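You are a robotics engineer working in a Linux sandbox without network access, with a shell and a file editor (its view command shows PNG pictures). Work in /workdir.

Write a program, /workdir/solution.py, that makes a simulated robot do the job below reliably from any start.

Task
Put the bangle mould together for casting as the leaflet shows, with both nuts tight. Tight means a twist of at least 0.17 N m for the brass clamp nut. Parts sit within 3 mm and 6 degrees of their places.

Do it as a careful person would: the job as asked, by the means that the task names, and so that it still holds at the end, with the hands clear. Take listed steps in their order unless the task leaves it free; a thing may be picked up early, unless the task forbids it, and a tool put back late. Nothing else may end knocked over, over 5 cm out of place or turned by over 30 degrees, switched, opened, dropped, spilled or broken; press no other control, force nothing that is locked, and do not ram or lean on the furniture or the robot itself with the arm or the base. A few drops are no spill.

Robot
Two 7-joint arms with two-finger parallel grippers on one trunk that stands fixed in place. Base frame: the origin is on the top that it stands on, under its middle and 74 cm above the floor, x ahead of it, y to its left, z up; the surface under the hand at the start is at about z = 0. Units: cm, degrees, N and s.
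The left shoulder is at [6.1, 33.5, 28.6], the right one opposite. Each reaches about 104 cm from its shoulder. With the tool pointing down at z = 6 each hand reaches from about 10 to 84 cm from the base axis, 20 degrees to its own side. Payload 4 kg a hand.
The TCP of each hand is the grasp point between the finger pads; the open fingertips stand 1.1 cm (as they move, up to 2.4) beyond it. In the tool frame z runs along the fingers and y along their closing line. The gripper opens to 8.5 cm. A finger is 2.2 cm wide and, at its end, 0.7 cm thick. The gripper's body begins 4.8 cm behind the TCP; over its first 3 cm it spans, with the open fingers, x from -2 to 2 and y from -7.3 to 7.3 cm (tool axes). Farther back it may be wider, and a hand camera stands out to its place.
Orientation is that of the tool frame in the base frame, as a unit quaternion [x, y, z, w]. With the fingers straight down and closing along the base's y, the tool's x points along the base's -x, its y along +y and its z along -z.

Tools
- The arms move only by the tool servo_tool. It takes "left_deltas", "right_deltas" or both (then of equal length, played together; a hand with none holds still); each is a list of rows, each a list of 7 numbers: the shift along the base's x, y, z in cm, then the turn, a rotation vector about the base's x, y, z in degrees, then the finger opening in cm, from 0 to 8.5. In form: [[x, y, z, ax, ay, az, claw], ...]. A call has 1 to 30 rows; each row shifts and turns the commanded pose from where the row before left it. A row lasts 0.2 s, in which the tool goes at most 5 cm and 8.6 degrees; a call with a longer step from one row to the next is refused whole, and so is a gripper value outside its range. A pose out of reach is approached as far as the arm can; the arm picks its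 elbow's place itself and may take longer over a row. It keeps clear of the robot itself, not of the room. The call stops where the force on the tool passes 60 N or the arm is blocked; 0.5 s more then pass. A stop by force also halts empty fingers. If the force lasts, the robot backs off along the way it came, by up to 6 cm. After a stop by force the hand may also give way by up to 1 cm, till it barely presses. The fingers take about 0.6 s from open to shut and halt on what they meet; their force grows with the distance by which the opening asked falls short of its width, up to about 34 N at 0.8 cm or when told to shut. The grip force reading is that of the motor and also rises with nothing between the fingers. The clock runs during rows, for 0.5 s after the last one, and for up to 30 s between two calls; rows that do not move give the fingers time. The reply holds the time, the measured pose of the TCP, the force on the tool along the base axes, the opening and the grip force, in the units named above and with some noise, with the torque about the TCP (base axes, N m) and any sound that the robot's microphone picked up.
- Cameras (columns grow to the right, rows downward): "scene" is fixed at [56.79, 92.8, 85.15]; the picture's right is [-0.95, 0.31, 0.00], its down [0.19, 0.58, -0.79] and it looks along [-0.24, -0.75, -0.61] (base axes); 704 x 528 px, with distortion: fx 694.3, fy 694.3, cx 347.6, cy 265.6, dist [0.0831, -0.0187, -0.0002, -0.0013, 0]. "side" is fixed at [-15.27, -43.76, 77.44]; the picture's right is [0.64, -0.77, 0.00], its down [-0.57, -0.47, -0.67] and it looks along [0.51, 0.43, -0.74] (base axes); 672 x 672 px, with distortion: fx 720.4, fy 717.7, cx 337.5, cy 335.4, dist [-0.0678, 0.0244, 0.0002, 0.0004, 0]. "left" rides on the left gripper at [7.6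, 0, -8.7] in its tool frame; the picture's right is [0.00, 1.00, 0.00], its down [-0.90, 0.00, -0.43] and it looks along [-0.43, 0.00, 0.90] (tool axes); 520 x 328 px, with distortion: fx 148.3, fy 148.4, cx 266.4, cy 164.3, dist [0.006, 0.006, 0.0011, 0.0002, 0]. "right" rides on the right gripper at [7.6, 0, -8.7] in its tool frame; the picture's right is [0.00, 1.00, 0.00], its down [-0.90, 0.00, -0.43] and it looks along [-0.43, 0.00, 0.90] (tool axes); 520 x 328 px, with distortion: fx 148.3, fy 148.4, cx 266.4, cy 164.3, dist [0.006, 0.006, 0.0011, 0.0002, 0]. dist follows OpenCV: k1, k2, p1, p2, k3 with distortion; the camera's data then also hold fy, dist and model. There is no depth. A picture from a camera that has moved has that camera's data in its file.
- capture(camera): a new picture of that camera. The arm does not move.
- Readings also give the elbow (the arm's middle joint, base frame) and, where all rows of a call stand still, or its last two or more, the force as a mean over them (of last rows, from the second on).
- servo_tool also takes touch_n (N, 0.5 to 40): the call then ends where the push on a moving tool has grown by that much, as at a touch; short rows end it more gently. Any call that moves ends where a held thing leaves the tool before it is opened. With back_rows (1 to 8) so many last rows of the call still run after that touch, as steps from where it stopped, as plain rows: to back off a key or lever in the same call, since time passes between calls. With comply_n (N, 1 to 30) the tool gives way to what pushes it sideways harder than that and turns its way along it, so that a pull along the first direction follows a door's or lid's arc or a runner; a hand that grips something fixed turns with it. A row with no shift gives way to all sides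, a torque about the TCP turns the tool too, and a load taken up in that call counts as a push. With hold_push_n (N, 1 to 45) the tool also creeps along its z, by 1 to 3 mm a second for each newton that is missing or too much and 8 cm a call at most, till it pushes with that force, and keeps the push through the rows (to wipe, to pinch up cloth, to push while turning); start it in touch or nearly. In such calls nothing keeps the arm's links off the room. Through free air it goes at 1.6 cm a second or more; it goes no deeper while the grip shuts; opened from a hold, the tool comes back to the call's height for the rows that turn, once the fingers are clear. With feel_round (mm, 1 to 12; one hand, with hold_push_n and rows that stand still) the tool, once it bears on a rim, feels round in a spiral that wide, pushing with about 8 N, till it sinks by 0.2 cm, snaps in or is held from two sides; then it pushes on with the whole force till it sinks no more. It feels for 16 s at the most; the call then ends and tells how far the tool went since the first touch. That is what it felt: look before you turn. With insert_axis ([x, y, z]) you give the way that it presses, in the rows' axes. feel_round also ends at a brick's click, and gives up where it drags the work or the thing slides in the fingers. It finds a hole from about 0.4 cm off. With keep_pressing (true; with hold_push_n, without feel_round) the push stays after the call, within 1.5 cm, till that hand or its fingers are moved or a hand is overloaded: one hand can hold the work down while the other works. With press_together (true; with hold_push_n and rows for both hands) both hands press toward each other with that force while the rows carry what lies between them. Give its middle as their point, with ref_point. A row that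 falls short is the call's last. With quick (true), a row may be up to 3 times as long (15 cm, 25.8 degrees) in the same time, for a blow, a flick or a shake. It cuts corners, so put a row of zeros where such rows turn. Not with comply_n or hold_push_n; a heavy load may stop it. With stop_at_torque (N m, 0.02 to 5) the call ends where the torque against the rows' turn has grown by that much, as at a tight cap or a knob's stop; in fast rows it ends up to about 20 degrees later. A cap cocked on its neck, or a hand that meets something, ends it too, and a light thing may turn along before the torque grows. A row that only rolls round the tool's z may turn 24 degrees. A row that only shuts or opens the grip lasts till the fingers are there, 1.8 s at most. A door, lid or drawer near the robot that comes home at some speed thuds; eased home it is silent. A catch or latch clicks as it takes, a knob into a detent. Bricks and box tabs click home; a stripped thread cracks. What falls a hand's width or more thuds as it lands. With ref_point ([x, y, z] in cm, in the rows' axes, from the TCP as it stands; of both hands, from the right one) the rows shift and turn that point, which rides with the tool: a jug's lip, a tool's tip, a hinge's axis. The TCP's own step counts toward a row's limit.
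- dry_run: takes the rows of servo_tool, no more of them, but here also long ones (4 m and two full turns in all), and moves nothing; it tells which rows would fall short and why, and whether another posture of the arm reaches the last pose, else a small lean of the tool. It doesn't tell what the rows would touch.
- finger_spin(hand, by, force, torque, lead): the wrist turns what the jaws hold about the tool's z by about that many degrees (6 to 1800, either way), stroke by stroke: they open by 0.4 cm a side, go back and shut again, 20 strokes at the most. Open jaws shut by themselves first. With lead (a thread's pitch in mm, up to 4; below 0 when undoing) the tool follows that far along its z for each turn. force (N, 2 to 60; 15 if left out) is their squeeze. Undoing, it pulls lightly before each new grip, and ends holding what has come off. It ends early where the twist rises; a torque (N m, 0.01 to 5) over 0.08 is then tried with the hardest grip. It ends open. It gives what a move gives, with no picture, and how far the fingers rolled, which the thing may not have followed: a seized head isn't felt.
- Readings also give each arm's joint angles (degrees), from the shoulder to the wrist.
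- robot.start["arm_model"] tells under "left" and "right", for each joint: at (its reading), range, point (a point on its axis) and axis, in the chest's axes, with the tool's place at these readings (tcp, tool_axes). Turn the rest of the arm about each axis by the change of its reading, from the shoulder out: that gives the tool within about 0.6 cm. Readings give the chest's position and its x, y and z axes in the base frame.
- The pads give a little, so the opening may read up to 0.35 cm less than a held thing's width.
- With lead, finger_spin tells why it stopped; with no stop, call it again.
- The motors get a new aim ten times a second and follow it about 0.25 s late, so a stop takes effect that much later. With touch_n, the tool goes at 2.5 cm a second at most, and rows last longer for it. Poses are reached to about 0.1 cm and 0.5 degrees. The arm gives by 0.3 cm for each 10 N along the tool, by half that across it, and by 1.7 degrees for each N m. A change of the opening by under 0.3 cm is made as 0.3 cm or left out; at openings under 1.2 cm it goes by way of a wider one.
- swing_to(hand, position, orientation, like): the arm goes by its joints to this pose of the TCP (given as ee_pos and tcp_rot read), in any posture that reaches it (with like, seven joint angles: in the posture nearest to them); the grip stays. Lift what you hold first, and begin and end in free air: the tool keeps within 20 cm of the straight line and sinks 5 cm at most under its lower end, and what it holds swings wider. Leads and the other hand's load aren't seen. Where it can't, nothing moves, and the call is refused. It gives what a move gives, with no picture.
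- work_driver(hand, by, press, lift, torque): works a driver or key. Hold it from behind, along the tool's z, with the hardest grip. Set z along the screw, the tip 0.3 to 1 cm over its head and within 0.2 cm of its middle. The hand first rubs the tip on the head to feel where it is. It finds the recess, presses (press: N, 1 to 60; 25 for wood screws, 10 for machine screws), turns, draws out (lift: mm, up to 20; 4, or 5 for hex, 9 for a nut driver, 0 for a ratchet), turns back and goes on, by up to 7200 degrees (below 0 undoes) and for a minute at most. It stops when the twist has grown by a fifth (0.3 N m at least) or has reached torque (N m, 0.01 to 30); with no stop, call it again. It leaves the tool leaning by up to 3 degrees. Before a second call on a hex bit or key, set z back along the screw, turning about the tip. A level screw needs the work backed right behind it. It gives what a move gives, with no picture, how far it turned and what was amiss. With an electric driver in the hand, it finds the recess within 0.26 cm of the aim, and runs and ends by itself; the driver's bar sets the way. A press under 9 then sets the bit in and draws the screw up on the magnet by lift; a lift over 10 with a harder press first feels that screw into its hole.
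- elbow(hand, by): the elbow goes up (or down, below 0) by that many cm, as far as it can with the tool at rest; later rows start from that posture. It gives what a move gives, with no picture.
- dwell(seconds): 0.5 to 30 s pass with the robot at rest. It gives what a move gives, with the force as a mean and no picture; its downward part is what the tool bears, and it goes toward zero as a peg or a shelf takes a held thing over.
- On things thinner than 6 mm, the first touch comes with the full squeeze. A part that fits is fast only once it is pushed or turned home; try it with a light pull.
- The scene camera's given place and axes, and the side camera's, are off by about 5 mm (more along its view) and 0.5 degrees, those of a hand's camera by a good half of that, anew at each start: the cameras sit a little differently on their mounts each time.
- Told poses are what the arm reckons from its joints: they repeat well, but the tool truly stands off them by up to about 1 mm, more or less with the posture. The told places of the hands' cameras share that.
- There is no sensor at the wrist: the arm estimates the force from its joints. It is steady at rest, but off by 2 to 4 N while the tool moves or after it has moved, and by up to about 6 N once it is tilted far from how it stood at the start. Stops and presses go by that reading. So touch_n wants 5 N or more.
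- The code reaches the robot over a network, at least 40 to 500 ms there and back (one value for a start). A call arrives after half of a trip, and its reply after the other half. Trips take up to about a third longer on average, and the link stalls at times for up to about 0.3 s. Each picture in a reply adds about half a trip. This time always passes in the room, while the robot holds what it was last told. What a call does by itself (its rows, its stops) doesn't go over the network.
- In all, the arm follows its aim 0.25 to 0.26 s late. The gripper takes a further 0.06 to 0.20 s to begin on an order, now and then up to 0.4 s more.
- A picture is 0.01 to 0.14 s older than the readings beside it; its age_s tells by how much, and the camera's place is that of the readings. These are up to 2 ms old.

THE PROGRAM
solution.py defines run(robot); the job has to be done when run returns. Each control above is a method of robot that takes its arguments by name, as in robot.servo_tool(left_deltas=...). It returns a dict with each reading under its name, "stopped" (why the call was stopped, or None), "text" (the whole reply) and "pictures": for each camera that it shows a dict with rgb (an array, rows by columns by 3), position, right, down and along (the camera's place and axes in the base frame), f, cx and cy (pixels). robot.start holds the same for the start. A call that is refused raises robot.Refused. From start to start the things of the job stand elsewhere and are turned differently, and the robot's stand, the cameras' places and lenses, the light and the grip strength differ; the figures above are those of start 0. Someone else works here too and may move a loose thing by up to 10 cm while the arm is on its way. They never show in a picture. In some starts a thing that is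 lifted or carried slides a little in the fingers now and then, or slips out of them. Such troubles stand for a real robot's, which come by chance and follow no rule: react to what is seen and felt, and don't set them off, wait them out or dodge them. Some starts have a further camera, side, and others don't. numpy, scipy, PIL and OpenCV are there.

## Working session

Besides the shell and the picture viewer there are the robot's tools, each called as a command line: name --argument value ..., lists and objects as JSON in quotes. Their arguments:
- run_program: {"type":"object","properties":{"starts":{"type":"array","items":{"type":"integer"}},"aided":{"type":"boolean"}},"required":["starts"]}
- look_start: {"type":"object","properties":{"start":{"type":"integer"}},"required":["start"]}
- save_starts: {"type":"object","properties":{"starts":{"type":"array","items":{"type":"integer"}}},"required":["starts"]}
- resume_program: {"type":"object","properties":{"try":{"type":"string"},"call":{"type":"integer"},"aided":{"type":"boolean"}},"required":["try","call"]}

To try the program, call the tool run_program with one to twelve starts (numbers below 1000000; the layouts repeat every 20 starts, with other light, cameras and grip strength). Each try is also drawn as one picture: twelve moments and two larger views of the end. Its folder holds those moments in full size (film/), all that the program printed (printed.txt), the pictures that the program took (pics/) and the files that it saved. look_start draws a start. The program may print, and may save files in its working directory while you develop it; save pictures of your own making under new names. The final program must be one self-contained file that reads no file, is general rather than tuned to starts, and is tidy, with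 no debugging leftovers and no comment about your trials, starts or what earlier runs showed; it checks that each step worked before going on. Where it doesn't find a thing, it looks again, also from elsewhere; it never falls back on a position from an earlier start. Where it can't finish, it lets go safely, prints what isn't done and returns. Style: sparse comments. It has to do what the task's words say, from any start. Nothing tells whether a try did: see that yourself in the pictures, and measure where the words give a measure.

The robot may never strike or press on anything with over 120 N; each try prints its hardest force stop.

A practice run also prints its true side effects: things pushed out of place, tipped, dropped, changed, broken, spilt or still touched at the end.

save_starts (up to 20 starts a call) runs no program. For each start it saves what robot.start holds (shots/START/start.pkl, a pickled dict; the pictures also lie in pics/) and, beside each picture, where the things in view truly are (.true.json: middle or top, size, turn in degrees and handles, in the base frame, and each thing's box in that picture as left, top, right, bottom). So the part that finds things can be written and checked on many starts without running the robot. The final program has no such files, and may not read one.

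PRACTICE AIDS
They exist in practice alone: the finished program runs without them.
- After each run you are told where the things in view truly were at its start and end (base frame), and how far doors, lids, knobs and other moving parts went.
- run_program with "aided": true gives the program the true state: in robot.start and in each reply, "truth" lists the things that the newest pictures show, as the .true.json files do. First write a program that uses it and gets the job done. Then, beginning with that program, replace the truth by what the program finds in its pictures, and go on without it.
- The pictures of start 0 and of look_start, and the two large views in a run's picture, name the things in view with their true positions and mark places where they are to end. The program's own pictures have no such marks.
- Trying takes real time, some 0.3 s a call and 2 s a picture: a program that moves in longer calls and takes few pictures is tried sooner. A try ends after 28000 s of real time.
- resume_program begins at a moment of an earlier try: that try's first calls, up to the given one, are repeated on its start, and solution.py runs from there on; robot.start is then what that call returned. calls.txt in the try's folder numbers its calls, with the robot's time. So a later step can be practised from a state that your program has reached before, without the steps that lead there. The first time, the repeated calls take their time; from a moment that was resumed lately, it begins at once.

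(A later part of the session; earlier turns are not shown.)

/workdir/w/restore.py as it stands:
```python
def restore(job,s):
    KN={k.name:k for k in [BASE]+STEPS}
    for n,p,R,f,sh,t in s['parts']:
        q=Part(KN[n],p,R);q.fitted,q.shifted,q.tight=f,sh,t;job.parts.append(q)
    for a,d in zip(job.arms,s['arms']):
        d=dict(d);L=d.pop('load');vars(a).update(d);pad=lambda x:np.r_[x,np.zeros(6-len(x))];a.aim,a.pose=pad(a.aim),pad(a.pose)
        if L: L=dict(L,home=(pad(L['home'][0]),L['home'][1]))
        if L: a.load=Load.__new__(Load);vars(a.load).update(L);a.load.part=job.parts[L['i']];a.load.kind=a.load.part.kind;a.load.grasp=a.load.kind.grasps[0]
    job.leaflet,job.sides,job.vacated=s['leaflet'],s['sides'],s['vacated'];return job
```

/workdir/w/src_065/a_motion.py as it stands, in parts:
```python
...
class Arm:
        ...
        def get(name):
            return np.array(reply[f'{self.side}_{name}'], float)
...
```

View /workdir/runs/065_start251/film.png

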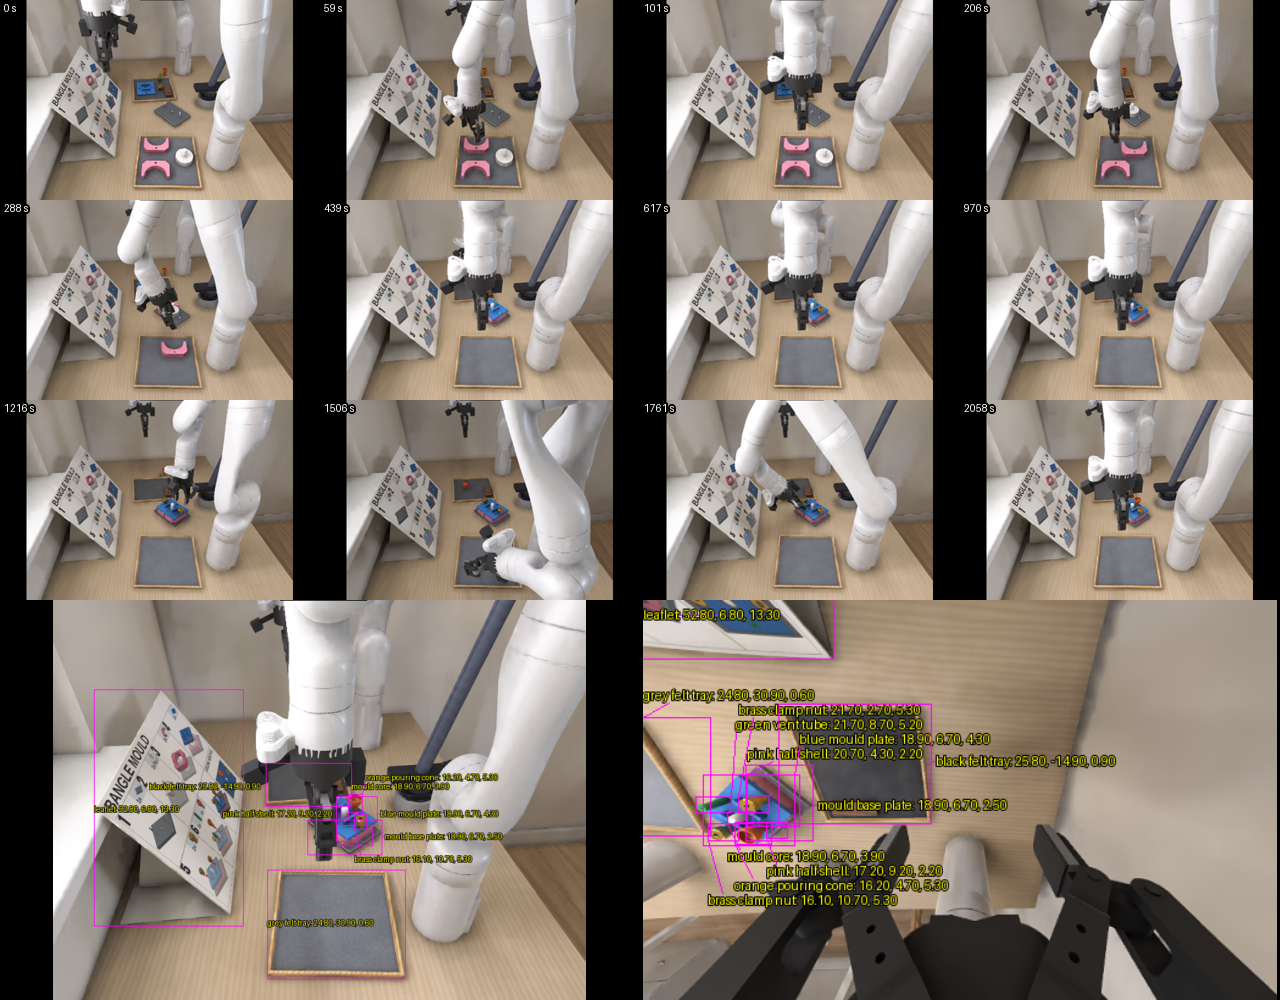

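```bash
cd /workdir && head -30 runs/065_start251/calls.txt; for s in 250 251 252 253 254 255 256 257 258 259 260 261; do echo "== $s"; grep -v -E "^\s*$" runs/065_start$s/calls.txt | grep -i -E "held thing|slip|thud|blocked|refus|fell|force" | cut -c1-220 | head -12; done
```

```text
1 1.1 s servo_tool
2 2.3 s servo_tool
3 10.9 s swing_to
4 18.8 s swing_to
5 22.6 s swing_to
6 22.7 s capture
7 24.7 s swing_to
8 24.8 s capture
9 27.7 s swing_to
10 27.8 s capture
11 31.7 s swing_to
12 31.8 s capture
13 33.8 s swing_to
14 33.9 s capture
15 36.8 s swing_to
16 36.9 s capture
17 47.9 s swing_to
18 48.0 s capture
19 53.4 s swing_to
20 53.5 s capture
21 59.0 s swing_to
22 59.1 s capture
23 64.5 s swing_to
24 64.6 s capture
25 76.2 s swing_to
26 83.8 s swing_to
27 84.0 s capture
28 89.4 s swing_to
29 89.5 s capture
30 94.9 s swing_to
== 250
== 251
== 252
== 253
== 254
== 255
== 256
== 257
== 258
== 259
== 260
== 261
```

```bash
cd /workdir && cat w/dbg.py; cat w/replay.py; cat w/grab.py; cat w/s.sh; ls runs/065_start251/pics | wc -l
```

```text
_log = open('debug.txt', 'w', buffering=1)
def note(*a):
    print(*a, file=_log)


class Spy:
    def __init__(self, robot):
        self._r = robot; self.start = robot.start; self.Refused = robot.Refused; self.log = [('start', {}, self.slim(robot.start))]
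    def slim(self, o):
        o = dict(o); o['pictures'] = {k: {a: b for a, b in v.items() if a != 'rgb'} for k, v in o.get('pictures', {}).items()}; return o
    def __getattr__(self, name):
        def call(**kw):
            try:
                o = getattr(self._r, name)(**kw)
            except self.Refused as e:
                note('  REFUSED', name, {k: np.round(v, 2) if isinstance(v, list) else v for k, v in kw.items() if 'deltas' not in k}, e)
                raise
            self.log.append((name, kw, self.slim(o)))
            h = kw.get('hand') or ('left' if 'left_deltas' in kw else 'right')
            if 't' in o:
                extra = [l for l in o['text'].split('\n') if not l.startswith(('t:', 'left_', 'right_', 'chest', 'left joints', 'right joints'))]
                note(f"  #{len(self.log) - 1} {o['t']} {name} {h[0]}", {k: v for k, v in kw.items() if 'deltas' not in k and k not in ('hand', 'like', 'orientation')} or '', o[h + '_ee_pos'], 'F', o[h + '_contact_force'], 'T', o[h + '_wrist_torque'], 'w', o[h + '_gripper_width'], o[h + '_grip_force'], 'J', [round(j) for j in o[h + '_joint angles']], *extra)
            else:
                note(f"  #{len(self.log) - 1} {name} {kw if name == 'capture' else o['text']}")
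            return o
        return call
    def save(self):
        import pickle
        pickle.dump(self.log, open('log.pkl', 'wb'))


_run = run
def run(robot):
    np.set_printoptions(suppress=True, precision=2, linewidth=160)
    spy = Spy(robot)
    try:
        _run(spy)
    finally:
        spy.save()
import sys,glob,pickle,types,os,time
class Done(BaseException): pass
class Replay:
    class Refused(Exception): pass
    def __init__(s,run,upto=10**9):
        d='runs/'+run;s.log=pickle.load(open(d+'/log.pkl','rb'));s.start=s.log[0][2];s.i=0;s.upto=upto
        import cv2
        s.start=dict(s.start,pictures={c:dict(p,rgb=cv2.imread(f'{d}/pics/000_{c}.png')[...,::-1]) for c,p in s.start['pictures'].items() if c in('left','right')})
        f=[f for f in sorted(glob.glob(d+'/pics/*.png'),key=lambda f:int(f.split('/')[-1].split('_')[0])) if '/000_' not in f]
        s.files=f[-sum(len(o['pictures']) for _,_,o in s.log[1:]):]
    def __getattr__(s,name):
        def call(**kw):
            import cv2
            s.i+=1
            if s.i>=len(s.log) or s.i>s.upto: raise Done('end')
            n,k,o=s.log[s.i]
            if n!=name: raise Done(f'mismatch {s.i} {n} {name}')
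            o=dict(o);o['pictures']={c:dict(p,rgb=cv2.imread(s.files.pop(0))[...,::-1]) for c,p in o['pictures'].items()}
            return o
        return call
def replay(run,upto=10**9,own=True,quiet=True):
    g={}
    src=open(f'runs/{run}/solution.py').read().split("_log = open('debug.txt'")[0] if own else ''.join(open(f).read() for f in sorted(glob.glob('src/*.py')))
    exec(compile(src,'sol','exec'),g);g['np'].set_printoptions(suppress=True,precision=2,linewidth=170)
    r=Replay(run,upto);g['note']=(lambda *a:None) if quiet else (lambda *a:print(r.i,*a));job=g['Job'](r)
    try: job.assemble()
    except (Done,g['Trouble']) as e: print('stopped',r.i,repr(e))
    return g,job
# grab.py RUN CALL : save the job's state after that call (replaying the run's own code); also writes w/res.py to resume from it
import sys,base64;exec(open('w/replay.py').read())
run,upto=sys.argv[1],int(sys.argv[2]);g,job=replay(run,upto)
if not hasattr(job,'leaflet'):
    o={};exec(open('w/off.py').read(),o);o['room'](job,int(run.split('start')[1]))
S=dict(start=dict(job.robot.start,pictures={}),leaflet=job.leaflet,sides=job.sides,vacated=job.vacated,
 parts=[(p.kind.name,p.p,p.R,p.fitted,p.shifted,p.tight) for p in job.parts],
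 arms=[dict({k:v for k,v in vars(a).items() if k not in('robot','load','blocked')},load=a.load and dict({k:v for k,v in vars(a.load).items() if k not in('part','kind','grasp')},i=job.parts.index(a.load.part))) for a in job.arms])
os.makedirs('w/st',exist_ok=True);pickle.dump(S,open(f'w/st/{run}_{upto}.pkl','wb'))
open('w/res.py','w').write(f'''

import pickle, base64
_S = pickle.loads(base64.b64decode({base64.b64encode(pickle.dumps(S))!r}))
'''+open('w/restore.py').read()+'''
_init = Job.__init__
def _new(self, robot):
    robot.start = {**_S['start'], **robot.start}; _init(self, robot); restore(self, _S)
Job.__init__ = _new
Job.begin = lambda self: None
''')
#!/bin/bash
# compact story of a run
w/n.sh $1 "TROUBLE\|PICK\|lowered\|pressed\|CHANGED\|SPIN\|calib\|nut \[\|gauge\|REVIEW\|SQUARE\|DRAG" 400 | python3 -c "
import sys,re
out=[];last=None
for l in sys.stdin:
    w=l.split();n,t=w[0],w[1];r=' '.join(w[2:])
    if w[2]=='PICK':
        m=re.search(r'PICK (.*) (left|right) \[(.*?)\]',r);g=m[3].split();s=f'\n{n} {t} {m[1]} {m[2][0]} {float(g[0]):.0f},{float(g[1]):.0f} y{float(g[3]):.0f} l{float(g[4]):.0f}'+' RELAY'*('RELAY' in r)+(' TURNED'+r.split('CORNER')[1] if 'CORNER' in r else '')
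    elif w[2]=='lowered': s=f'{float(w[4]):.1f}' if w[3]!='0' else f'L:{float(w[4]):.1f}'
    elif w[2]=='gauge': s='G:'+w[3]
    elif w[2]=='SQUARE': s=n+' SQ'+r[r.rindex('['):]
    elif w[2]=='DRAG': s=f'\n{n} {t} '+r
    elif w[2]=='REVIEW': s=f'\n{n} {t} REVIEW'
    elif w[2]=='pressed': s=f'P:{float(w[4]):.2f}'
    elif w[2]=='TROUBLE': s=n+' !'+r[8:70]
    elif 'CHANGED' in r: s=n+' CH'+r[7:r.index('CHANGED')]
    elif w[2]=='SPIN': s=f'\n{n} {t} SPIN {w[3]}'
    elif w[2]=='calib': s='cal '+w[3][0]+' %.2f'%float(w[-1])
    elif w[2]=='nut': s='N%.2f/'%float(w[-2])+w[-1]
    else: continue
    if s!=last or w[2]=='lowered': out.append(s)
    last=s
print(' '.join(out))"
408
```

```bash
cd /workdir && python - <<'E'
import itertools
for s in (251,252,254,255,257,261):
    L=[l.split() for l in open(f'runs/065_start{s}/calls.txt')]
    out=[]
    for k,g in itertools.groupby(L,key=lambda l:{'servo_tool':'s','swing_to':'w','capture':'c','finger_spin':'F'}.get(l[3],l[3])):
        g=list(g);out.append((k,len(g),g[0][0],g[0][1]))
    print(s,' '.join((f'[{n}@{float(t):.0f}]' if (k=='s' and c>5) or k=='F' else '')+k+(str(c) if c>1 else '') for k,c,n,t in out).replace('w c ','.'))
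    print()
E
ls runs/065_start251/pics | tail -5; cat w/mont.py
```

```text
251 s2 w3 c .........w2 c ...w2 c s c s c s5 c s c s w s c s c s c s c s4 .s c s c .s c s c [75@190]s7 .s c s c w s c s c s c s5 c s c s .s c s c s c s3 c [116@257]s11 .s c s c .s c s c s5 c s c s w s c s c s c s c [157@316]s15 .s c s c w2 c s c s c s5 .s c s c s w s c s c s c s5 c s c s .s c s c s c s4 .s c s c .s c s c s5 c s c s4 w2 c ..w2 c ...s c s c s5 c s c s .s c s c [284@552]s8 .s c s c .s c s c s4 w s c s c s c [315@625]s6 c s c s w s5 w s c s c s c [338@683]s6 c s c s w s5 w s c s c s c s5 c s c s .s c s c [376@747]s8 .s c s c .s c s c s3 [399@850]F s [401@915]F s [403@970]F s [405@984]F s2 .s c s c w2 c s c s c s3 [424@1087]F s [426@1152]F s [428@1196]F s [430@1209]F s2 .s c s c w2 c s c s c s5 c s c s w s4 w2 s c s c s c s5 c s c s w s4 ...w2 c ...s c s c s5 c s c s w s4 w2 c s c s c s5 c s c s w s5 w s c s c [542@1512]s6 c s c s .s c s c [558@1544]s26 w s c s c s c [591@1585]s77 w s c s c s c [675@1687]s77 w s c s c s c [759@1789]s78 w2 s5 w s c s c s c s5 c s c s .s c s c [866@1958]s11 .s c s c w2 c s c s c s5 c s c s .s c s c [905@2020]s8 .s c s c w2 c s c s c w

252 s2 w3 c .........w2 c ...w2 c ..w2 c ..w2 c ...s .s c s c s5 c s c s w s c s c s c s c s4 .s c s c w s c s c s c s5 c s c s w s c s c s c s c [117@282]s8 .s c s c .s c s c s5 c s c s .s c s c s c [154@332]s15 .s c s c w2 c s c s c s5 .s c s c .s c s c s5 c s c s .s c s c s c s4 .s c s c .s c s c s5 c s c s .s c s c [247@469]s8 .s c s c w s c s c s c s5 c s c s .s c s c [283@519]s8 .s c s c .s c s c s3 [306@626]F s [308@692]F s [310@749]F s [312@766]F s2 .s c s c .s c s c s3 [330@858]F s [332@921]F s [334@976]F s [336@990]F s2 .s c s c .s c s c s5 c s c s .s c s c [366@1033]s11 .s c s c .s c s c s5 c s c s w s c s c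 s c [405@1088]s8 .s c s c .s c s c w

254 s2 w3 c .........w2 c ...w2 c s c s c s5 c s c s w s c s c s c s c s4 .s c s c w s c s c s c s5 c s c s .s c s c s c [93@238]s8 .s c s c .s c s c s5 c s c s .s c s c s c s3 c [134@304]s15 .s c s c w2 c s c s c s5 c s c s .s c s c s c s4 .s c s c w s c s c s c s w2 c ......s c s c s5 c s c s4 w2 c ..w2 c ...s c s c w s c s c s c [255@549]s6 c s c s w s5 w s c s c s c s5 c s c s .s c s c [293@620]s8 .s c s c w s c s c s c s w s c s c s c s5 c s c s4 w2 c ..w2 c ..w s c s c s c s5 c s c s2 w2 s5 w s c s c s c [379@839]s6 c s c s2 w2 s5 w s c s c s c [404@920]s6 c s c s w s5 w s c s c s c s5 c s c s .s c s c [442@987]s8 .s c s c w2 c s c s c s3 [466@1100]F s [468@1163]F s [470@1218]F s [472@1232]F s2 .s c s c w2 c s c s c s3 [491@1334]F s [493@1398]F s [495@1454]F s [497@1468]F s2 .s c s c .s c s c s5 c s c s .s c s c [527@1513]s8 .s c s c s w s c s c s c s w s c s c s c [557@1594]s6 c s c s2 w s2 w2 s2 w2 s5 .s c s c .s c s c s5 c s c s .s c s c [609@1695]s8 .s c s c .s c s c w

255 s2 w3 c .........w2 c ...w2 c ..w2 c ......s .s c s c s5 c s c s w s c s c s c s c s4 .s c s c w s c s c s c s5 c s c s w s4 ...w2 c ..w2 c s c s c .s c s c [138@404]s6 c s w s5 .s c s c s5 c s c s .s c s c s c s3 c [179@477]s11 .s c s c .s c s c s5 c s c s w s c s c s c s c [220@538]s16 w s c s c s c w2 c s c s c s5 c s c s .s c s c s c s4 .s c s c .s c s c s5 c s c s .s c s c [298@674]s8 .s c s c .s c s c s5 c s c s .s c s c [333@730]s8 .s c s c w2 c s c s c s3 [357@842]F s [359@905]F s [361@960]F s [363@975]F s3 w s c s c s c .s c s c s3 [383@1074]F s [385@1138]F s [387@1195]F s [389@1210]F s2 .s c s c w2 c s c s c s5 c s c s .s4 w2 c ..w2 c ...s c s c s5 c s c s .s c s c s4 w s4 w2 c s c s c s5 c s c s .s c s c [486@1430]s11 .s c s c w2 c s c s c s5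 c s c s .s c s c [525@1492]s8 .s c s c w2 c s c s c w

257 s2 w3 c .........w2 c ...w2 c s c s c s5 c s c s .s c s c s c s4 .s c s c .s c s c [74@188]s7 .s c s c .s c s c s5 c s c s w s c s c s c s c [111@239]s8 .s c s c .s c s c s5 c s c s w s c s c s c s c [149@291]s15 .s c s c .s c s c [176@328]s6 c s w s5 .s c s c s5 c s c s w s c s c s c s c [214@382]s15 .s c s c w2 c s c s c s5 c s c s .s c s c s c s4 .s c s c .s c s c s5 c s c s .s c s c [290@489]s8 .s c s c .s c s c s5 c s c s .s c s c [325@544]s8 .s c s c .s c s c s3 [348@655]F s [350@718]F s [352@774]F s [354@787]F s2 .s c s c .s c s c s3 [372@879]F s [374@942]F s [376@998]F s [378@1012]F s2 .s c s c .s c s c s5 c s c s .s c s c [408@1055]s8 .s c s c .s c s c s5 c s c s .s c s c [443@1104]s8 .s c s c .s c s c w

261 s2 w3 c .........w2 c ...w2 c s c s c s5 c s c s w s3 ...w2 c ..w2 c s c s c [74@230]s6 c s w s c s c s c s c s4 .s c s c w s c s c s c s5 c s c s .s c s c s c [125@312]s8 .s c s c .s c s c s5 c s c s .s c s c s c [162@383]s15 .s c s c w2 c s c s c s5 c s c s w s3 w2 c ..w2 c ...s c s c [223@513]s6 c s w s5 .s c s c [243@552]s6 c s .s c s c s c s4 .s c s c .s c s c s5 c s c s .s c s c [290@634]s8 .s c s c .s c s c s5 c s c s4 w2 c ..w2 c ..w2 c ......s c s c s5 c s c s .s c s c [370@793]s8 .s c s c w2 c s c s c s3 [394@906]F s [396@969]F s [398@1026]F s [400@1040]F s2 .s c s c .s c s c s3 [418@1138]F s [420@1202]F s [422@1259]F s [424@1274]F s2 .s c s c w2 c s c s c s5 c s c s .s c s c [455@1330]s8 .s c s c .s c s c s5 c s c s .s c s c [490@1389]s8 .s c s c w2 c s c s c w

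983_left.png
985_left.json
985_left.png
987_left.json
987_left.png
import sys,cv2,numpy as np,glob
def mont(files,out,cols=2,scale=2,crop=None):
    ims=[]
    for f in files:
        im=cv2.imread(f)
        if crop: im=im[crop[1]:crop[3],crop[0]:crop[2]]
        im=cv2.resize(im,None,fx=scale,fy=scale,interpolation=cv2.INTER_CUBIC if scale>1 else cv2.INTER_AREA)
        cv2.putText(im,f.split('/')[-1][:-4],(5,20),0,.6,(0,0,255),2);ims.append(im)
    H=max(i.shape[0] for i in ims);W=max(i.shape[1] for i in ims)
    ims=[cv2.copyMakeBorder(i,0,H-i.shape[0],0,W-i.shape[1],0) for i in ims]
    while len(ims)%cols: ims.append(ims[0]*0)
    cv2.imwrite(out,np.vstack([np.hstack(ims[i:i+cols]) for i in range(0,len(ims),cols)]))
if __name__=='__main__':
    d=sys.argv[1];cols=int(sys.argv[2]);sc=float(sys.argv[3])
    fs=[glob.glob(f'{d}/{n}*.png')[0] for n in sys.argv[5:]]
    mont(fs,sys.argv[4],cols,sc)
```

```bash
cd /workdir && w/build.sh && sed -n 1,400p src/f_job.py
```

```text
# ---------------------------------------------------------------- the job

STEPS = [CORE, SHELL, SHELL, PLATE, NUT, NUT, VENT, CONE]
WORK_AREA = np.array([[9.0, -55.0], [54.0, 55.0]])
SURFACES = (0.3, 1.3, 3.2)
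PITCH, NUT_START, SPIN_OPENING = 0.1, 0.63, 3.8
TIGHT, FIRM = 0.18, 0.3
SHELL_DROP, SHELL_HOVER, RUN_UP, DRAG = 1.3, 2.1, 1.5, 3.0
MOST_GOES, MOST_IN_A_ROW = 60, 15


class Seat:
    """Where a part belongs on another. Its foot engages at the height entry, and is let go short of its place."""

    def __init__(self, on, at, turned, entry, short=0.0):
        self.on, self.at, self.turned, self.entry, self.short = on, np.array(at, float), turned, entry, short

    @property
    def p(self):
        return self.on.at(self.at)

    @property
    def yaw(self):
        return self.on.yaw + self.turned

    def apart(self, other):
        return np.linalg.norm(other.p - self.p) + abs(wrap(other.yaw - self.yaw))

    def holds(self, part):
        """Whether the part sits here; a nut may still stand high on its stud, a shell be askew on it."""
        anchor = np.array([STUD * (part.kind is SHELL), 0, 0])
        off = part.at(anchor) - self.p - turn([0, 0, self.yaw]) @ anchor
        return (np.hypot(*off[:2]) < 0.35 and -0.4 < off[2] < (0.85 if part.kind is NUT else 0.3)
                and part.R[2, 2] > (0.997 if part.kind.big else 0.98)
                and (part.kind.round or abs(wrap(part.yaw - self.yaw)) < 15))


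class Job(Bench):

    def __init__(self, robot):
        super().__init__(robot)
        self.asides, self.reviewed, self.nudges = itertools.cycle((0, 30, -75, 90)), False, 0

    def fitted(self, kind):
        return [part for part in self.parts if part.kind is kind and part.fitted]

    def loose(self, kind):
        return [part for part in self.parts if part.kind is kind and not part.fitted]

    def seats(self, kind):
        """The free places for a part of this kind."""
        on = (self.fitted(PLATE) or self.fitted(BASE))[0]
        if kind is CORE:
            return [Seat(on, BASE_TOP * UP, 0, 2.25)]
        if kind is SHELL:
            turns = [first.yaw - on.yaw + 180 for first in self.fitted(SHELL)] or [0, 180]
            return [Seat(on, STUD * (np.round(heading(by)) - heading(by)) + BASE_TOP * UP, by, STUD_TOP, SHELL_DROP)
                    for by in turns]
        if kind is PLATE:
            return [Seat(on, (BASE_TOP + 2) * UP, by, 6.5) for by in (0, 180)]
        if kind is NUT:
            seats = [Seat(on, (x, 0, 0.8), 0, STUD_TOP, NUT_START) for x in (STUD, -STUD)]
            return [seat for seat in seats if all(np.linalg.norm(seat.p - nut.p) > 3 for nut in self.fitted(NUT))]
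        return [Seat(on, (VENT_PORT if kind is VENT else CONE_PORT) - 0.73 * UP, 0, PLATE_TOP)]

    # looking

    def look(self, arm):
        view = View(arm, self.robot.capture(camera=arm.side)['pictures'][arm.side])
        if arm.load:
            self.check_load(arm, view)
            view = view.without([arm.load.part])
        return view

    def check_load(self, arm, view):
        """Follow a held part that has slid or swung in the fingers."""
        load, kind, pinch = arm.load, arm.load.kind, arm.load.grasp.pinch
        if not arm.holds(load.grasp.width):
            raise Trouble(f'the {kind.name} slipped out')
        p, R = load.seen or (load.p, load.R)
        fits, sideways = [], 0.03 if load.seen and load.sure else 0.3
        doubt, axes = 0.04 if kind.big or load.missed else 0.35, frame(arm.pose[3], 0, arm.pose[5])
        for slid, swung, hinge in ((0, 0, 0), (0, 0, 5), (0.6, 0, 0), (0.6, 0, 5), (0, 10, 5), (0, -10, 5)):
            body = Body(kind.shape, arm.p + arm.R @ p, arm.R @ R, (sideways, 0.1, 0.5, 0.5, hinge, 0.5), axes)
            body.pivot = pinch
            body.p, body.R = body.moved(np.array([0, 0, slid, 0, swung, 0]))
            fit([body], [view], (5, 4, 3, 2, 2))
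            fits.append((body.match - doubt * bool(hinge) - 0.05 * bool(slid or swung), body))
            if hinge and body.match > 0.7:
                break
        body = max(fits, key=lambda option: option[0])[1]
        shift = ((body.at(pinch) - arm.p) @ arm.R - p - R @ pinch) * [1, 0, 1]
        swing = Rot.from_matrix(arm.R.T @ body.R @ R.T).as_rotvec(degrees=True) * [0, 1, 0]
        changed = np.linalg.norm(shift) > 0.15 or abs(swing[1]) > (1.2 if kind.big else 2.5)
        note('   in hand', shift, swing[1].round(1), f'{body.match:.2f}', 'CHANGED' * bool(changed and load.seen), np.round([f[1].match for f in fits], 2))
        if body.match > 0.5 and (changed or not load.seen):
            def moved(p, R):
                return p + R @ pinch + shift - turn(swing) @ R @ pinch, turn(swing) @ R
            if load.seen or not load.sure:
                load.p, load.R = moved(load.p, load.R)
            p, R = moved(p, R)
        load.seen = p, R
        load.follow(arm.p, arm.R)

    def inspect(self, arm, pose, joints):
        """Look at what lies under the pose from both sides, and then from just above it."""
        near = [part.heights.max() for part in self.parts
                if np.linalg.norm(part.middle - pose[:3]) < 25 and not (arm.load and part is arm.load.part)]
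        lowest = self.lowest(arm, pose[None, :3], frame(*pose[3:])[None])
        hover = raised(pose, max(5, max(near, default=0) + 1.5 - lowest))
        poses = np.array([hover + pose_at(9 * heading(pose[3] + way), by)
                          for by in (0, 25, -25) for way in (40, -40, 90, -90, 0, 135, -135)])
        angles = arm.reach(poses, joints)
        cost = strain(angles) + np.arange(21) + 50 * (self.clearance(arm, angles, 8.5, arm.load and arm.load.part) < 1)
        ways = [way for way in cost.argsort()[:2] if cost[way] < 50]
        self.travel(arm, *((poses[ways[0]], angles[ways[0]]) if ways else (hover, arm.reach(hover, joints)[0])))
        views = [self.look(arm)]
        for stop in [*poses[ways[1:]], hover]:
            arm.go(stop, 2.5)
            views.append(self.look(arm))
        return views

    def survey(self):
        """Pictures of the whole work area, with the cameras turned another way than the last time."""
        views, aside = [], next(self.asides)
        for arm in self.arms:
            arm.claw = 8.5
            for x, y, z in ((26, 4, 22), (26, 19, 22), (28, 34, 25)):
                pose = pose_at([x, y * arm.sign, z], 180 + aside * arm.sign)
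                self.travel(arm, pose, arm.postures(pose[None])[0])
                views.append(self.look(arm))
        return views

    def calibrate(self, arm, views):
        """Measure how the camera sits on the hand, from four sides of a flat part."""
        views = [view for view in views if view.arm is arm]
        parts = locate(SHELL, views, WORK_AREA, SURFACES[:1], 2) + locate(PLATE, views, WORK_AREA, SURFACES[:1])
        parts, bases = [part for part in parts if part.level], locate(BASE, views, WORK_AREA, [0])
        if not parts:
            return
        part = min(parts, key=lambda part: np.linalg.norm(part.middle - [30, 18 * arm.sign, 0]))
        out, close = part.middle - arm.shoulder, []
        spot = arm.shoulder + heading(bearing(out)) * max(25.5, np.hypot(*out[:2])) + 9 * UP
        for way in (45, 135, 225, 315):
            pose = pose_at(spot, bearing(out) + way)
            self.travel(arm, pose, arm.postures(pose[None])[0])
            close.append(self.look(arm))
        part.freedom = np.array([1, 1, 0, 0, 0, 5.0])
        fit([part], close, (12, 10, 8, 6, 4, 3), calibrate=True)
        part.freedom[2] = 0.5
        fit([part, *bases], views + close, (4, 3, 2, 2), calibrate=True)
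        note('   height', part.p, part.match, [base.match for base in bases], arm.mount)
        on_table = part.p[2] < FELT / 2 and any(base.match > 0.7 for base in bases)
        part.p[2], part.freedom[2] = 0 if on_table else FELT, 0
        fit([part], close, (4, 3, 2, 2), calibrate=True)
        note('calib', arm.side, arm.mount, part.p, part.yaw, part.match)
        arm.calibrated = part.match > 0.7
        arm.mount = arm.mount * arm.calibrated

    def track(self, views):
        """Bring the pose of the mould, and of the shells while they show, up to date."""
        mould = [part for part in self.parts if part.fitted]
        guide = (self.fitted(PLATE) or self.fitted(BASE))[0]
        poses = [(part.p, part.R) for part in mould]
        p, R = guide.p, guide.R

        def carry(to):
            change = to.R @ R.T
            for part, (old_p, old_R) in zip(mould, poses):
                part.p, part.R = to.p + change @ (old_p - p), change @ old_R

        def guesses():
            yield Part(guide.kind, p, R)
            for guess in level_guesses(guide.kind, views, around(p, 16), [p[2]], 4):
                yield Part(guide.kind, guess.p, guess.R @ turn([0, 0, 180 * (guess.R[:, 0] @ R[:, 0] < 0)]))

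        matches = []
        if guide.kind is BASE:
            views = [view.less(view.stencil(PLATE).mask) for view in views]
        for guess in guesses():
            carry(guess)
            bare = [view.without([part for part in mould if part.p[2] > p[2]]) for view in views]
            fit([guess], bare, (5, 4, 3, 2, 2))
            note('   track', guide.kind.name, guess.p - p, f'{guess.yaw - bearing(R[:, 0]):.2f} m{guess.match:.2f} s{guess.seen:.2f}')
            matches.append(guess.match)
            if guess.match > (0.7 if guide.kind is BASE and len(matches) > 1 else 0.55):
                carry(guess)
                break
        else:
            carry(Part(guide.kind, p, R))
            if matches[0] < max(0.35, max(matches) - 0.05):
                raise Trouble('the mould is not to be seen')
        for shell in self.fitted(SHELL) if guide.kind is BASE else ():
            candidate = Body(SHELL.shape, shell.p, shell.R, (0.1, 0.1, 0, 0, 0, 5))
            candidate.pivot = np.array([STUD, 0, 0])
            fit([candidate], views, (8, 6, 4, 3, 2, 2))
            note('   shell', (candidate.p - guide.p) @ guide.R, f'{wrap(2 * (candidate.yaw - guide.yaw)) / 2:.2f} m{candidate.match:.2f} s{candidate.seen:.2f}')
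            if candidate.match > 0.55 and candidate.seen > 0.2:
                shell.p, shell.R = candidate.p, candidate.R

    def take_stock(self, views):
        """Find the mould and all parts that are still loose."""
        if self.fitted(BASE):
            self.track(views)
        parts = [part for part in self.parts if part.fitted] or locate(BASE, views, WORK_AREA, [0], least=POSSIBLE)
        for kind in dict.fromkeys(STEPS) if parts else ():
            missing = STEPS.count(kind) - len(self.fitted(kind))
            if missing:
                bare = [view.without(self.fitted(kind)) for view in views]
                parts += locate(kind, bare, WORK_AREA, SURFACES, missing, least=POSSIBLE)
        self.parts = parts

    def spot(self, part, views):
        """Find the part again, close up; the record of it is replaced or struck out."""
        kind = part.kind
        others = [other for other in self.parts if other.kind is kind and other is not part]
        hints = [Part(kind, part.p + high * UP, part.R) for high in (0, 1.2)]
        found = locate(kind, [view.without(others) for view in views], around(part.middle, 13),
                       {0.3, round(part.heights.min(), 1)}, hints=hints)
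        self.parts.remove(part)
        if not found:
            raise Trouble(f'the {kind.name} is not where it was')
        resting = found[0].level or (not kind.big and abs(found[0].R[2, 2]) < 0.3)
        for above in found[0].heights.min() - np.array([0, FELT]):
            found[0].p[2] -= above * (resting and abs(above) < 0.22)
        found[0].shifted, found[0].balks = part.shifted, part.balks
        self.parts.insert(0, found[0])
        return found[0]

    def begin(self):
        """Measure the room, calibrate both cameras and find the base."""
        views = [View(arm, self.robot.start['pictures'][arm.side]) for arm in self.arms]
        for arm in self.arms:
            arm.go(raised(arm.aim, max(1, 31 - arm.p[2])))
        foot = find_leaflet(views)
        if foot is None:
            foot = find_leaflet([self.look(arm) for arm in self.arms])
        self.leaflet = self.leaflet if foot is None else foot
        for arm in self.arms + self.arms:
            if abs(arm.joints - self.rest(arm)[1]).max() > 30:
                with contextlib.suppress(Trouble):
                    arm.swing(*self.rest(arm))
        for _ in range(4):
            with contextlib.suppress(Trouble):
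                note('SURVEY')
                views = self.survey()
                self.sides = [max(side, table_edge(views, sign)) for side, sign in zip(self.sides, (1, -1))]
                note('room', self.leaflet.ravel(), self.sides)
                for arm in self.arms:
                    if not arm.calibrated:
                        self.calibrate(arm, views)
                if all(arm.calibrated for arm in self.arms):
                    self.take_stock(views)
            if self.parts:
                return
        raise Trouble('the mould and its parts were not found')

    # handling

    def pick(self, arm, part, grasp, grip):
        """Take the part and lift it; tells whether the fingers got well down round it."""
        kind, back = part.kind, -frame(grip[3], 0, grip[5])[:, 2]
        arm.claw = grasp.opening
        arm.go(offset(grip, (arm.aim[2] - grip[2]) * back), 2.0)
        arm.play(arm.still(2))
        left = arm.lower(offset(grip, back), 0.5)
        left = left + 1.0 if left else arm.lower(grip if part.upright else raised(grip, -0.15), 0.25)
        part.balks += 1
        if left > part.handle(grasp)[1] + (-0.5 if part.upright else 0.05):
            self.blocked.append((grip, 1 if grasp.endwise else 4))
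            raise Trouble(f'something is in the way of the {kind.name}')
        if left:
            arm.go(raised(arm.aim, 0.1))
        arm.grip(grasp.width - 1.0)
        if not arm.holds(grasp.width):
            arm.grip(grasp.opening)
            self.blocked += [(grip, 1)] * grasp.endwise
            raise Trouble(f'the fingers missed the {kind.name}')
        arm.load, part.balks = Load(part, grasp, arm.p, arm.R), 0
        arm.load.home = arm.aim, arm.joints
        if part.level and kind.big and part.p[2] < 0.7:
            self.vacated.append(arm.load.origin)
        if arm.load.sure:
            self.look(arm)
        arm.go(raised(arm.aim, 2.5), 1.0)
        self.look(arm)
        return part.upright or part.shifted or left < 0.5

    def let_go(self, arm, press_to=None):
        """Open and rise clear; if a pose is given, first press the part down with the fingertips as far as that."""
        grasp, arm.load = arm.load.grasp, None
        arm.grip(grasp.width + 0.8)
        if press_to is not None:
            arm.go(raised(arm.aim, grasp.depth + 0.7), 1.0)
            arm.grip(grasp.width - 0.9)
            arm.lower(press_to, 0.2)
            note('   pressed', 0, arm.p[2] - press_to[2])
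        arm.go(raised(arm.aim, 4.5), 1.0)
        arm.claw = 8.5

    def set_down(self, arm, pose):
        arm.lower(raised(pose, -0.3), 0.3)
        arm.load.leave(arm.p, arm.R)
        self.let_go(arm)

    def shift(self, arm):
        """Put the load down so that it is better to take; failing that where it came from, or straight down."""
        load, options = arm.load, [(100.0, *arm.load.home)]
        landings = [self.landing(arm, load, None, yaws, spot)
                    for spot in self.spots(load) for yaws in EVERY_WAY.reshape(8, -1)]
        for cost, pose, joints in sorted(landings, key=lambda option: option[0]):
            if cost + 4 < min(option[0] for option in options):
                load.leave(pose[:3], frame(*pose[3:]))
                seat = None if load.part.tipped else self.seats(load.kind)[-1]
                options.append((cost + min(50, self.plan(load.part, seat)[0]), pose, joints))
        load.part.shifted = True
        for cost, pose, joints in sorted(options, key=lambda option: option[0]):
            note('   shift', round(cost, 1), pose)
            if cost > 50:
                self.blocked.append((pose, 3))
            with contextlib.suppress(Refusal):
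                self.travel(arm, raised(pose, 2.5), arm.reach(raised(pose, 2.5), joints)[0])
                return self.set_down(arm, pose)
        self.set_down(arm, raised(arm.aim, -self.lowest(arm, arm.p[None], arm.R[None])))

    def stroke(self, arm, pose, by, may_touch):
        """Come down at the pose with shut fingers and go sideways from there."""
        arm.grip(0)
        arm.go(np.r_[pose[:2], arm.aim[2:]], 2.0)
        if not arm.lower(pose, 0.3) or may_touch:
            arm.go(offset(arm.aim, by), 0.15)
        arm.go(offset(arm.aim, 6 * UP - 0.3 * by), 1.0)
        arm.claw = 8.5

    def drag(self, part):
        """Draw a part that no hand can take away from what is next to it, with the fingertips on or behind its top."""
        obstacles, (foot_x, foot_y, _) = self.obstacles(part), self.leaflet.T

        def room(way):
            goal = (part.middle + DRAG * way)[:2]
            gaps = np.linalg.norm(obstacles[:, :2] - goal, axis=1) - obstacles[:, 3]
            return min(gaps.min(), np.interp(goal[1], foot_y, foot_x) - goal[0])

        way, points = max(map(heading, EVERY_WAY), key=room), part.at(part.kind.points)
        top = points[points[:, 2] > points[:, 2].max() - 0.2].mean(0)
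        yaws, leans, backs = np.reshape(np.meshgrid(EVERY_WAY, [0.0, -15, 15, -30, 30], [1.6, 0.8, -0.3]), (3, -1))
        poses = pose_at(top - np.outer(backs, way) - tip_reach(0) * frame(yaws, leans)[:, :, 2], yaws, leans)
        arm, pose, joints = self.handiest(poses, 0, abs(leans) / 5 - 5 * backs, part)
        note('DRAG', arm.side, pose, way)
        seen = self.spot(part, self.inspect(arm, pose, joints))
        if np.linalg.norm(seen.middle - part.middle) < 0.7:
            pose = offset(pose, seen.middle - part.middle - 0.8 * UP)
            able = np.isfinite(strain(arm.reach(offset(pose, np.outer(np.linspace(0, DRAG, 6), way)), joints)))
            self.blocked.append((pose, 3))
            self.stroke(arm, pose, DRAG * able.mean() * way, True)
            self.spot(seen, self.inspect(arm, pose, joints))

    def shed(self, arm):
        """Strike out a part that has left its place in the fingers; if it hangs on there, take it back."""
        load, arm.load = arm.load, None
        self.parts.remove(load.part)
        arm.go(raised(arm.aim, 4), 1.0)
        arm.grip(0)
        note('   shed', arm.opening, arm.squeeze)
        if arm.opening > 0.3:
            pose, joints = load.home
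            self.travel(arm, raised(pose, 6), arm.reach(raised(pose, 6), joints)[0])
            arm.lower(pose, 0.3)
        arm.grip(load.grasp.opening + 1)

    def free_hands(self):
        """Put down whatever is still held, and strike out what has been lost."""
        for arm in self.arms:
            if arm.load and arm.holds(arm.load.grasp.width):
                self.shift(arm)
            elif arm.load:
                self.shed(arm)

    def gauge(self, arm, seat, yaw):
        """Touch the plate beside the seat with the load's foot, to learn how far down that stands."""
        load, aside = arm.load, 1.7 * heading(bearing(seat.p - seat.on.p) + 90)
        poses = load.over((seat.p + [aside, -aside]) * [1, 1, 0] + PLATE_TOP * UP, yaw)
        pose = poses[self.clearance(arm, arm.reach(poses, arm.joints), arm.opening, load.part).argmax()]
        arm.go(raised(pose, 2.0), 1.0)
        left = arm.lower(raised(pose, -0.9), 0.2)
        note('   gauge', round(left - 0.9, 2))
        arm.go(raised(pose, 2.0), 1.0)
        if not 0.4 < left < 1.4:
            self.blocked.append((pose, 4))
            raise Trouble(f'the foot of the {load.kind.name} is not where it should be')
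        load.p = load.p - (left - 0.9) * UP @ arm.R

    def insert(self, arm, seat, yaw):
        """Lower the load into its seat, trying round about wherever it lands short; tells whether it went in."""
        load, kind = arm.load, arm.load.kind
        if not kind.big:
            self.gauge(arm, seat, yaw)
        arm.go(load.over(seat.p * [1, 1, 0] + (seat.entry + 0.8) * UP, yaw), 1.0)
```

run_program --starts '[251,254,255,261]'

```text
start 251: the program ran to its end; ended at 1308 s after 461 calls; force stops 0; side effects: none; picture: runs/066_start251/film.png
truly, at the start (base frame, cm): mould base plate middle [18.9, 6.7, 2.5], turned -54.0 degrees; mould core middle [18.7, 31.7, 3.2], turned -97.0 degrees; pink half shell middle [29.4, 35.6, 1.5], turned -97.0 degrees; pink half shell middle [28.1, 25.3, 1.5], turned 83.0 degrees; blue mould plate middle [29.8, -15.0, 1.6], turned -90.0 degrees; orange pouring cone middle [17.3, -29.6, 2.1], turned -32.0 degrees; green vent tube middle [20.3, -28.0, 0.6], turned -6.0 degrees; brass clamp nut middle [21.2, -22.3, 1.8], turned 27.0 degrees; brass clamp nut middle [22.1, -13.2, 1.8], turned -130.0 degrees; leaflet middle [52.8, 6.8, 13.3], turned -91.0 degrees; black felt tray middle [25.8, -15.0, 0.9], turned -90.0 degrees; grey felt tray middle [24.8, 30.9, 0.6], turned -97.0 degrees
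truly, at the end (base frame, cm): mould base plate middle [18.9, 6.7, 2.5], turned -55.0 degrees; mould core middle [18.9, 6.7, 3.9], turned -157.0 degrees; pink half shell middle [17.2, 9.1, 2.2], turned 127.0 degrees; pink half shell middle [20.7, 4.3, 2.2], turned -55.0 degrees; blue mould plate middle [19.0, 6.7, 4.3], turned 125.0 degrees; orange pouring cone middle [16.1, 4.7, 5.3], turned -18.0 degrees; green vent tube middle [21.8, 8.7, 5.2], turned -82.0 degrees; brass clamp nut middle [16.1, 10.7, 5.3], turned -70.0 degrees; brass clamp nut middle [21.8, 2.7, 5.3], turned 122.0 degrees; grey felt tray middle [24.8, 30.9, 0.6], turned -97.0 degrees; black felt tray middle [25.8, -15.0, 0.9], turned -90.0 degrees; leaflet middle [52.8, 6.8, 13.3], turned -91.0 degrees
The mould is put together and both nuts are tight.

start 254: the program ran to its end; ended at 1569 s after 552 calls; force stops 0; side effects: none; picture: runs/066_start254/film.png
truly, at the start (base frame, cm): mould base plate middle [31.1, 2.7, 2.5], turned 126.0 degrees; mould core middle [27.6, 32.2, 3.2], turned 96.0 degrees; pink half shell middle [38.7, 31.7, 1.5], turned -86.0 degrees; pink half shell middle [32.9, 22.1, 1.5], turned -61.0 degrees; blue mould plate middle [39.8, -20.0, 1.6], turned -90.0 degrees; orange pouring cone middle [41.9, -32.4, 1.1], turned -126.0 degrees; green vent tube middle [36.9, -12.2, 2.5], turned -13.0 degrees; brass clamp nut middle [26.7, -28.9, 1.8], turned -142.0 degrees; brass clamp nut middle [28.5, -34.3, 1.3], turned -172.0 degrees; leaflet middle [59.9, -4.9, 13.3], turned -92.0 degrees; grey felt tray middle [35.1, 26.2, 0.6], turned -86.0 degrees; black felt tray middle [35.8, -20.0, 0.9], turned -90.0 degrees
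truly, at the end (base frame, cm): mould base plate middle [31.1, 2.7, 2.5], turned 126.0 degrees; mould core middle [31.0, 2.7, 3.9], turned 10.0 degrees; pink half shell middle [32.8, 0.3, 2.2], turned -54.0 degrees; pink half shell middle [29.4, 5.0, 2.2], turned 126.0 degrees; blue mould plate middle [31.0, 2.7, 4.3], turned -54.0 degrees; orange pouring cone middle [33.8, 4.6, 5.3], turned 119.0 degrees; green vent tube middle [28.2, 0.6, 5.2], turned -59.0 degrees; brass clamp nut middle [33.9, -1.3, 5.3], turned -62.0 degrees; brass clamp nut middle [28.2, 6.7, 5.3], turned -39.0 degrees; grey felt tray middle [35.1, 26.2, 0.6], turned -86.0 degrees; black felt tray middle [35.8, -20.0, 0.9], turned -90.0 degrees
The mould is put together and both nuts are tight.

start 255: the program ran to its end; ended at 1276 s after 431 calls; force stops 0; side effects: none; picture: runs/066_start255/film.png
truly, at the start (base frame, cm): mould base plate middle [22.8, -2.7, 2.5], turned -169.0 degrees; mould core middle [18.3, 21.4, 3.2], turned -98.0 degrees; pink half shell middle [28.5, 23.6, 1.5], turned -94.0 degrees; pink half shell middle [27.7, 13.2, 1.5], turned 86.0 degrees; blue mould plate middle [29.2, -24.3, 1.6], turned -91.0 degrees; orange pouring cone middle [21.6, -20.5, 2.6], turned 87.0 degrees; green vent tube middle [30.7, -32.5, 2.5], turned -112.0 degrees; brass clamp nut middle [21.0, -25.4, 1.8], turned 4.0 degrees; brass clamp nut middle [23.2, -39.5, 1.3], turned -9.0 degrees; leaflet middle [50.0, -4.9, 13.3], turned -93.0 degrees
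truly, at the end (base frame, cm): mould base plate middle [22.7, -2.7, 2.5], turned -169.0 degrees; mould core middle [22.7, -2.7, 3.9], turned -116.0 degrees; pink half shell middle [19.8, -3.2, 2.2], turned -168.0 degrees; pink half shell middle [25.6, -2.1, 2.2], turned 13.0 degrees; blue mould plate middle [22.7, -2.7, 4.3], turned 11.0 degrees; orange pouring cone middle [22.4, -27.3, 1.6], turned 48.0 degrees; green vent tube middle [23.3, -6.2, 5.2], turned -96.0 degrees; brass clamp nut middle [17.9, -3.7, 5.3], turned -72.0 degrees; brass clamp nut middle [27.5, -1.8, 5.3], turned 17.0 degrees; black felt tray middle [25.3, -24.2, 0.9], turned -91.0 degrees; grey felt tray middle [24.1, 18.7, 0.6], turned -94.0 degrees; leaflet middle [50.0, -4.9, 13.3], turned -93.0 degrees
Stopped, as the right arm has no clear way. Not done: fit a pouring cone, look the mould over.

start 261: the program ran to its end; ended at 1352 s after 454 calls; force stops 0; side effects: none; picture: runs/066_start261/film.png
truly, at the start (base frame, cm): mould base plate middle [26.1, -2.9, 2.5], turned 17.0 degrees; mould core middle [22.8, 22.0, 3.2], turned -100.0 degrees; pink half shell middle [33.9, 24.2, 1.5], turned 66.0 degrees; pink half shell middle [31.9, 15.2, 1.5], turned 80.0 degrees; blue mould plate middle [34.8, -25.0, 1.6], turned -90.0 degrees; orange pouring cone middle [25.8, -18.1, 2.6], turned 38.0 degrees; green vent tube middle [31.5, -33.5, 2.5], turned -170.0 degrees; brass clamp nut middle [23.3, -28.2, 1.8], turned -90.0 degrees; brass clamp nut middle [25.1, -37.7, 1.3], turned 28.0 degrees; leaflet middle [56.2, -8.8, 13.3], turned -86.0 degrees; grey felt tray middle [28.9, 21.0, 0.6], turned -100.0 degrees; black felt tray middle [30.8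, -25.0, 0.9], turned -90.0 degrees
truly, at the end (base frame, cm): mould base plate middle [26.0, -2.9, 2.5], turned 17.0 degrees; mould core middle [26.0, -2.9, 3.9], turned -130.0 degrees; pink half shell middle [28.9, -2.0, 2.2], turned 17.0 degrees; pink half shell middle [23.2, -3.7, 2.2], turned -163.0 degrees; blue mould plate middle [26.1, -2.8, 4.3], turned 17.0 degrees; orange pouring cone middle [25.1, 0.5, 5.3], turned 24.0 degrees; green vent tube middle [27.0, -6.1, 5.2], turned -38.0 degrees; brass clamp nut middle [21.4, -4.3, 5.3], turned -120.0 degrees; brass clamp nut middle [30.7, -1.4, 5.3], turned 44.0 degrees; black felt tray middle [30.8, -25.0, 0.9], turned -90.0 degrees; grey felt tray middle [28.9, 21.0, 0.6], turned -100.0 degrees; leaflet middle [56.2, -8.8, 13.3], turned -86.0 degrees
The mould is put together and both nuts are tight.
```

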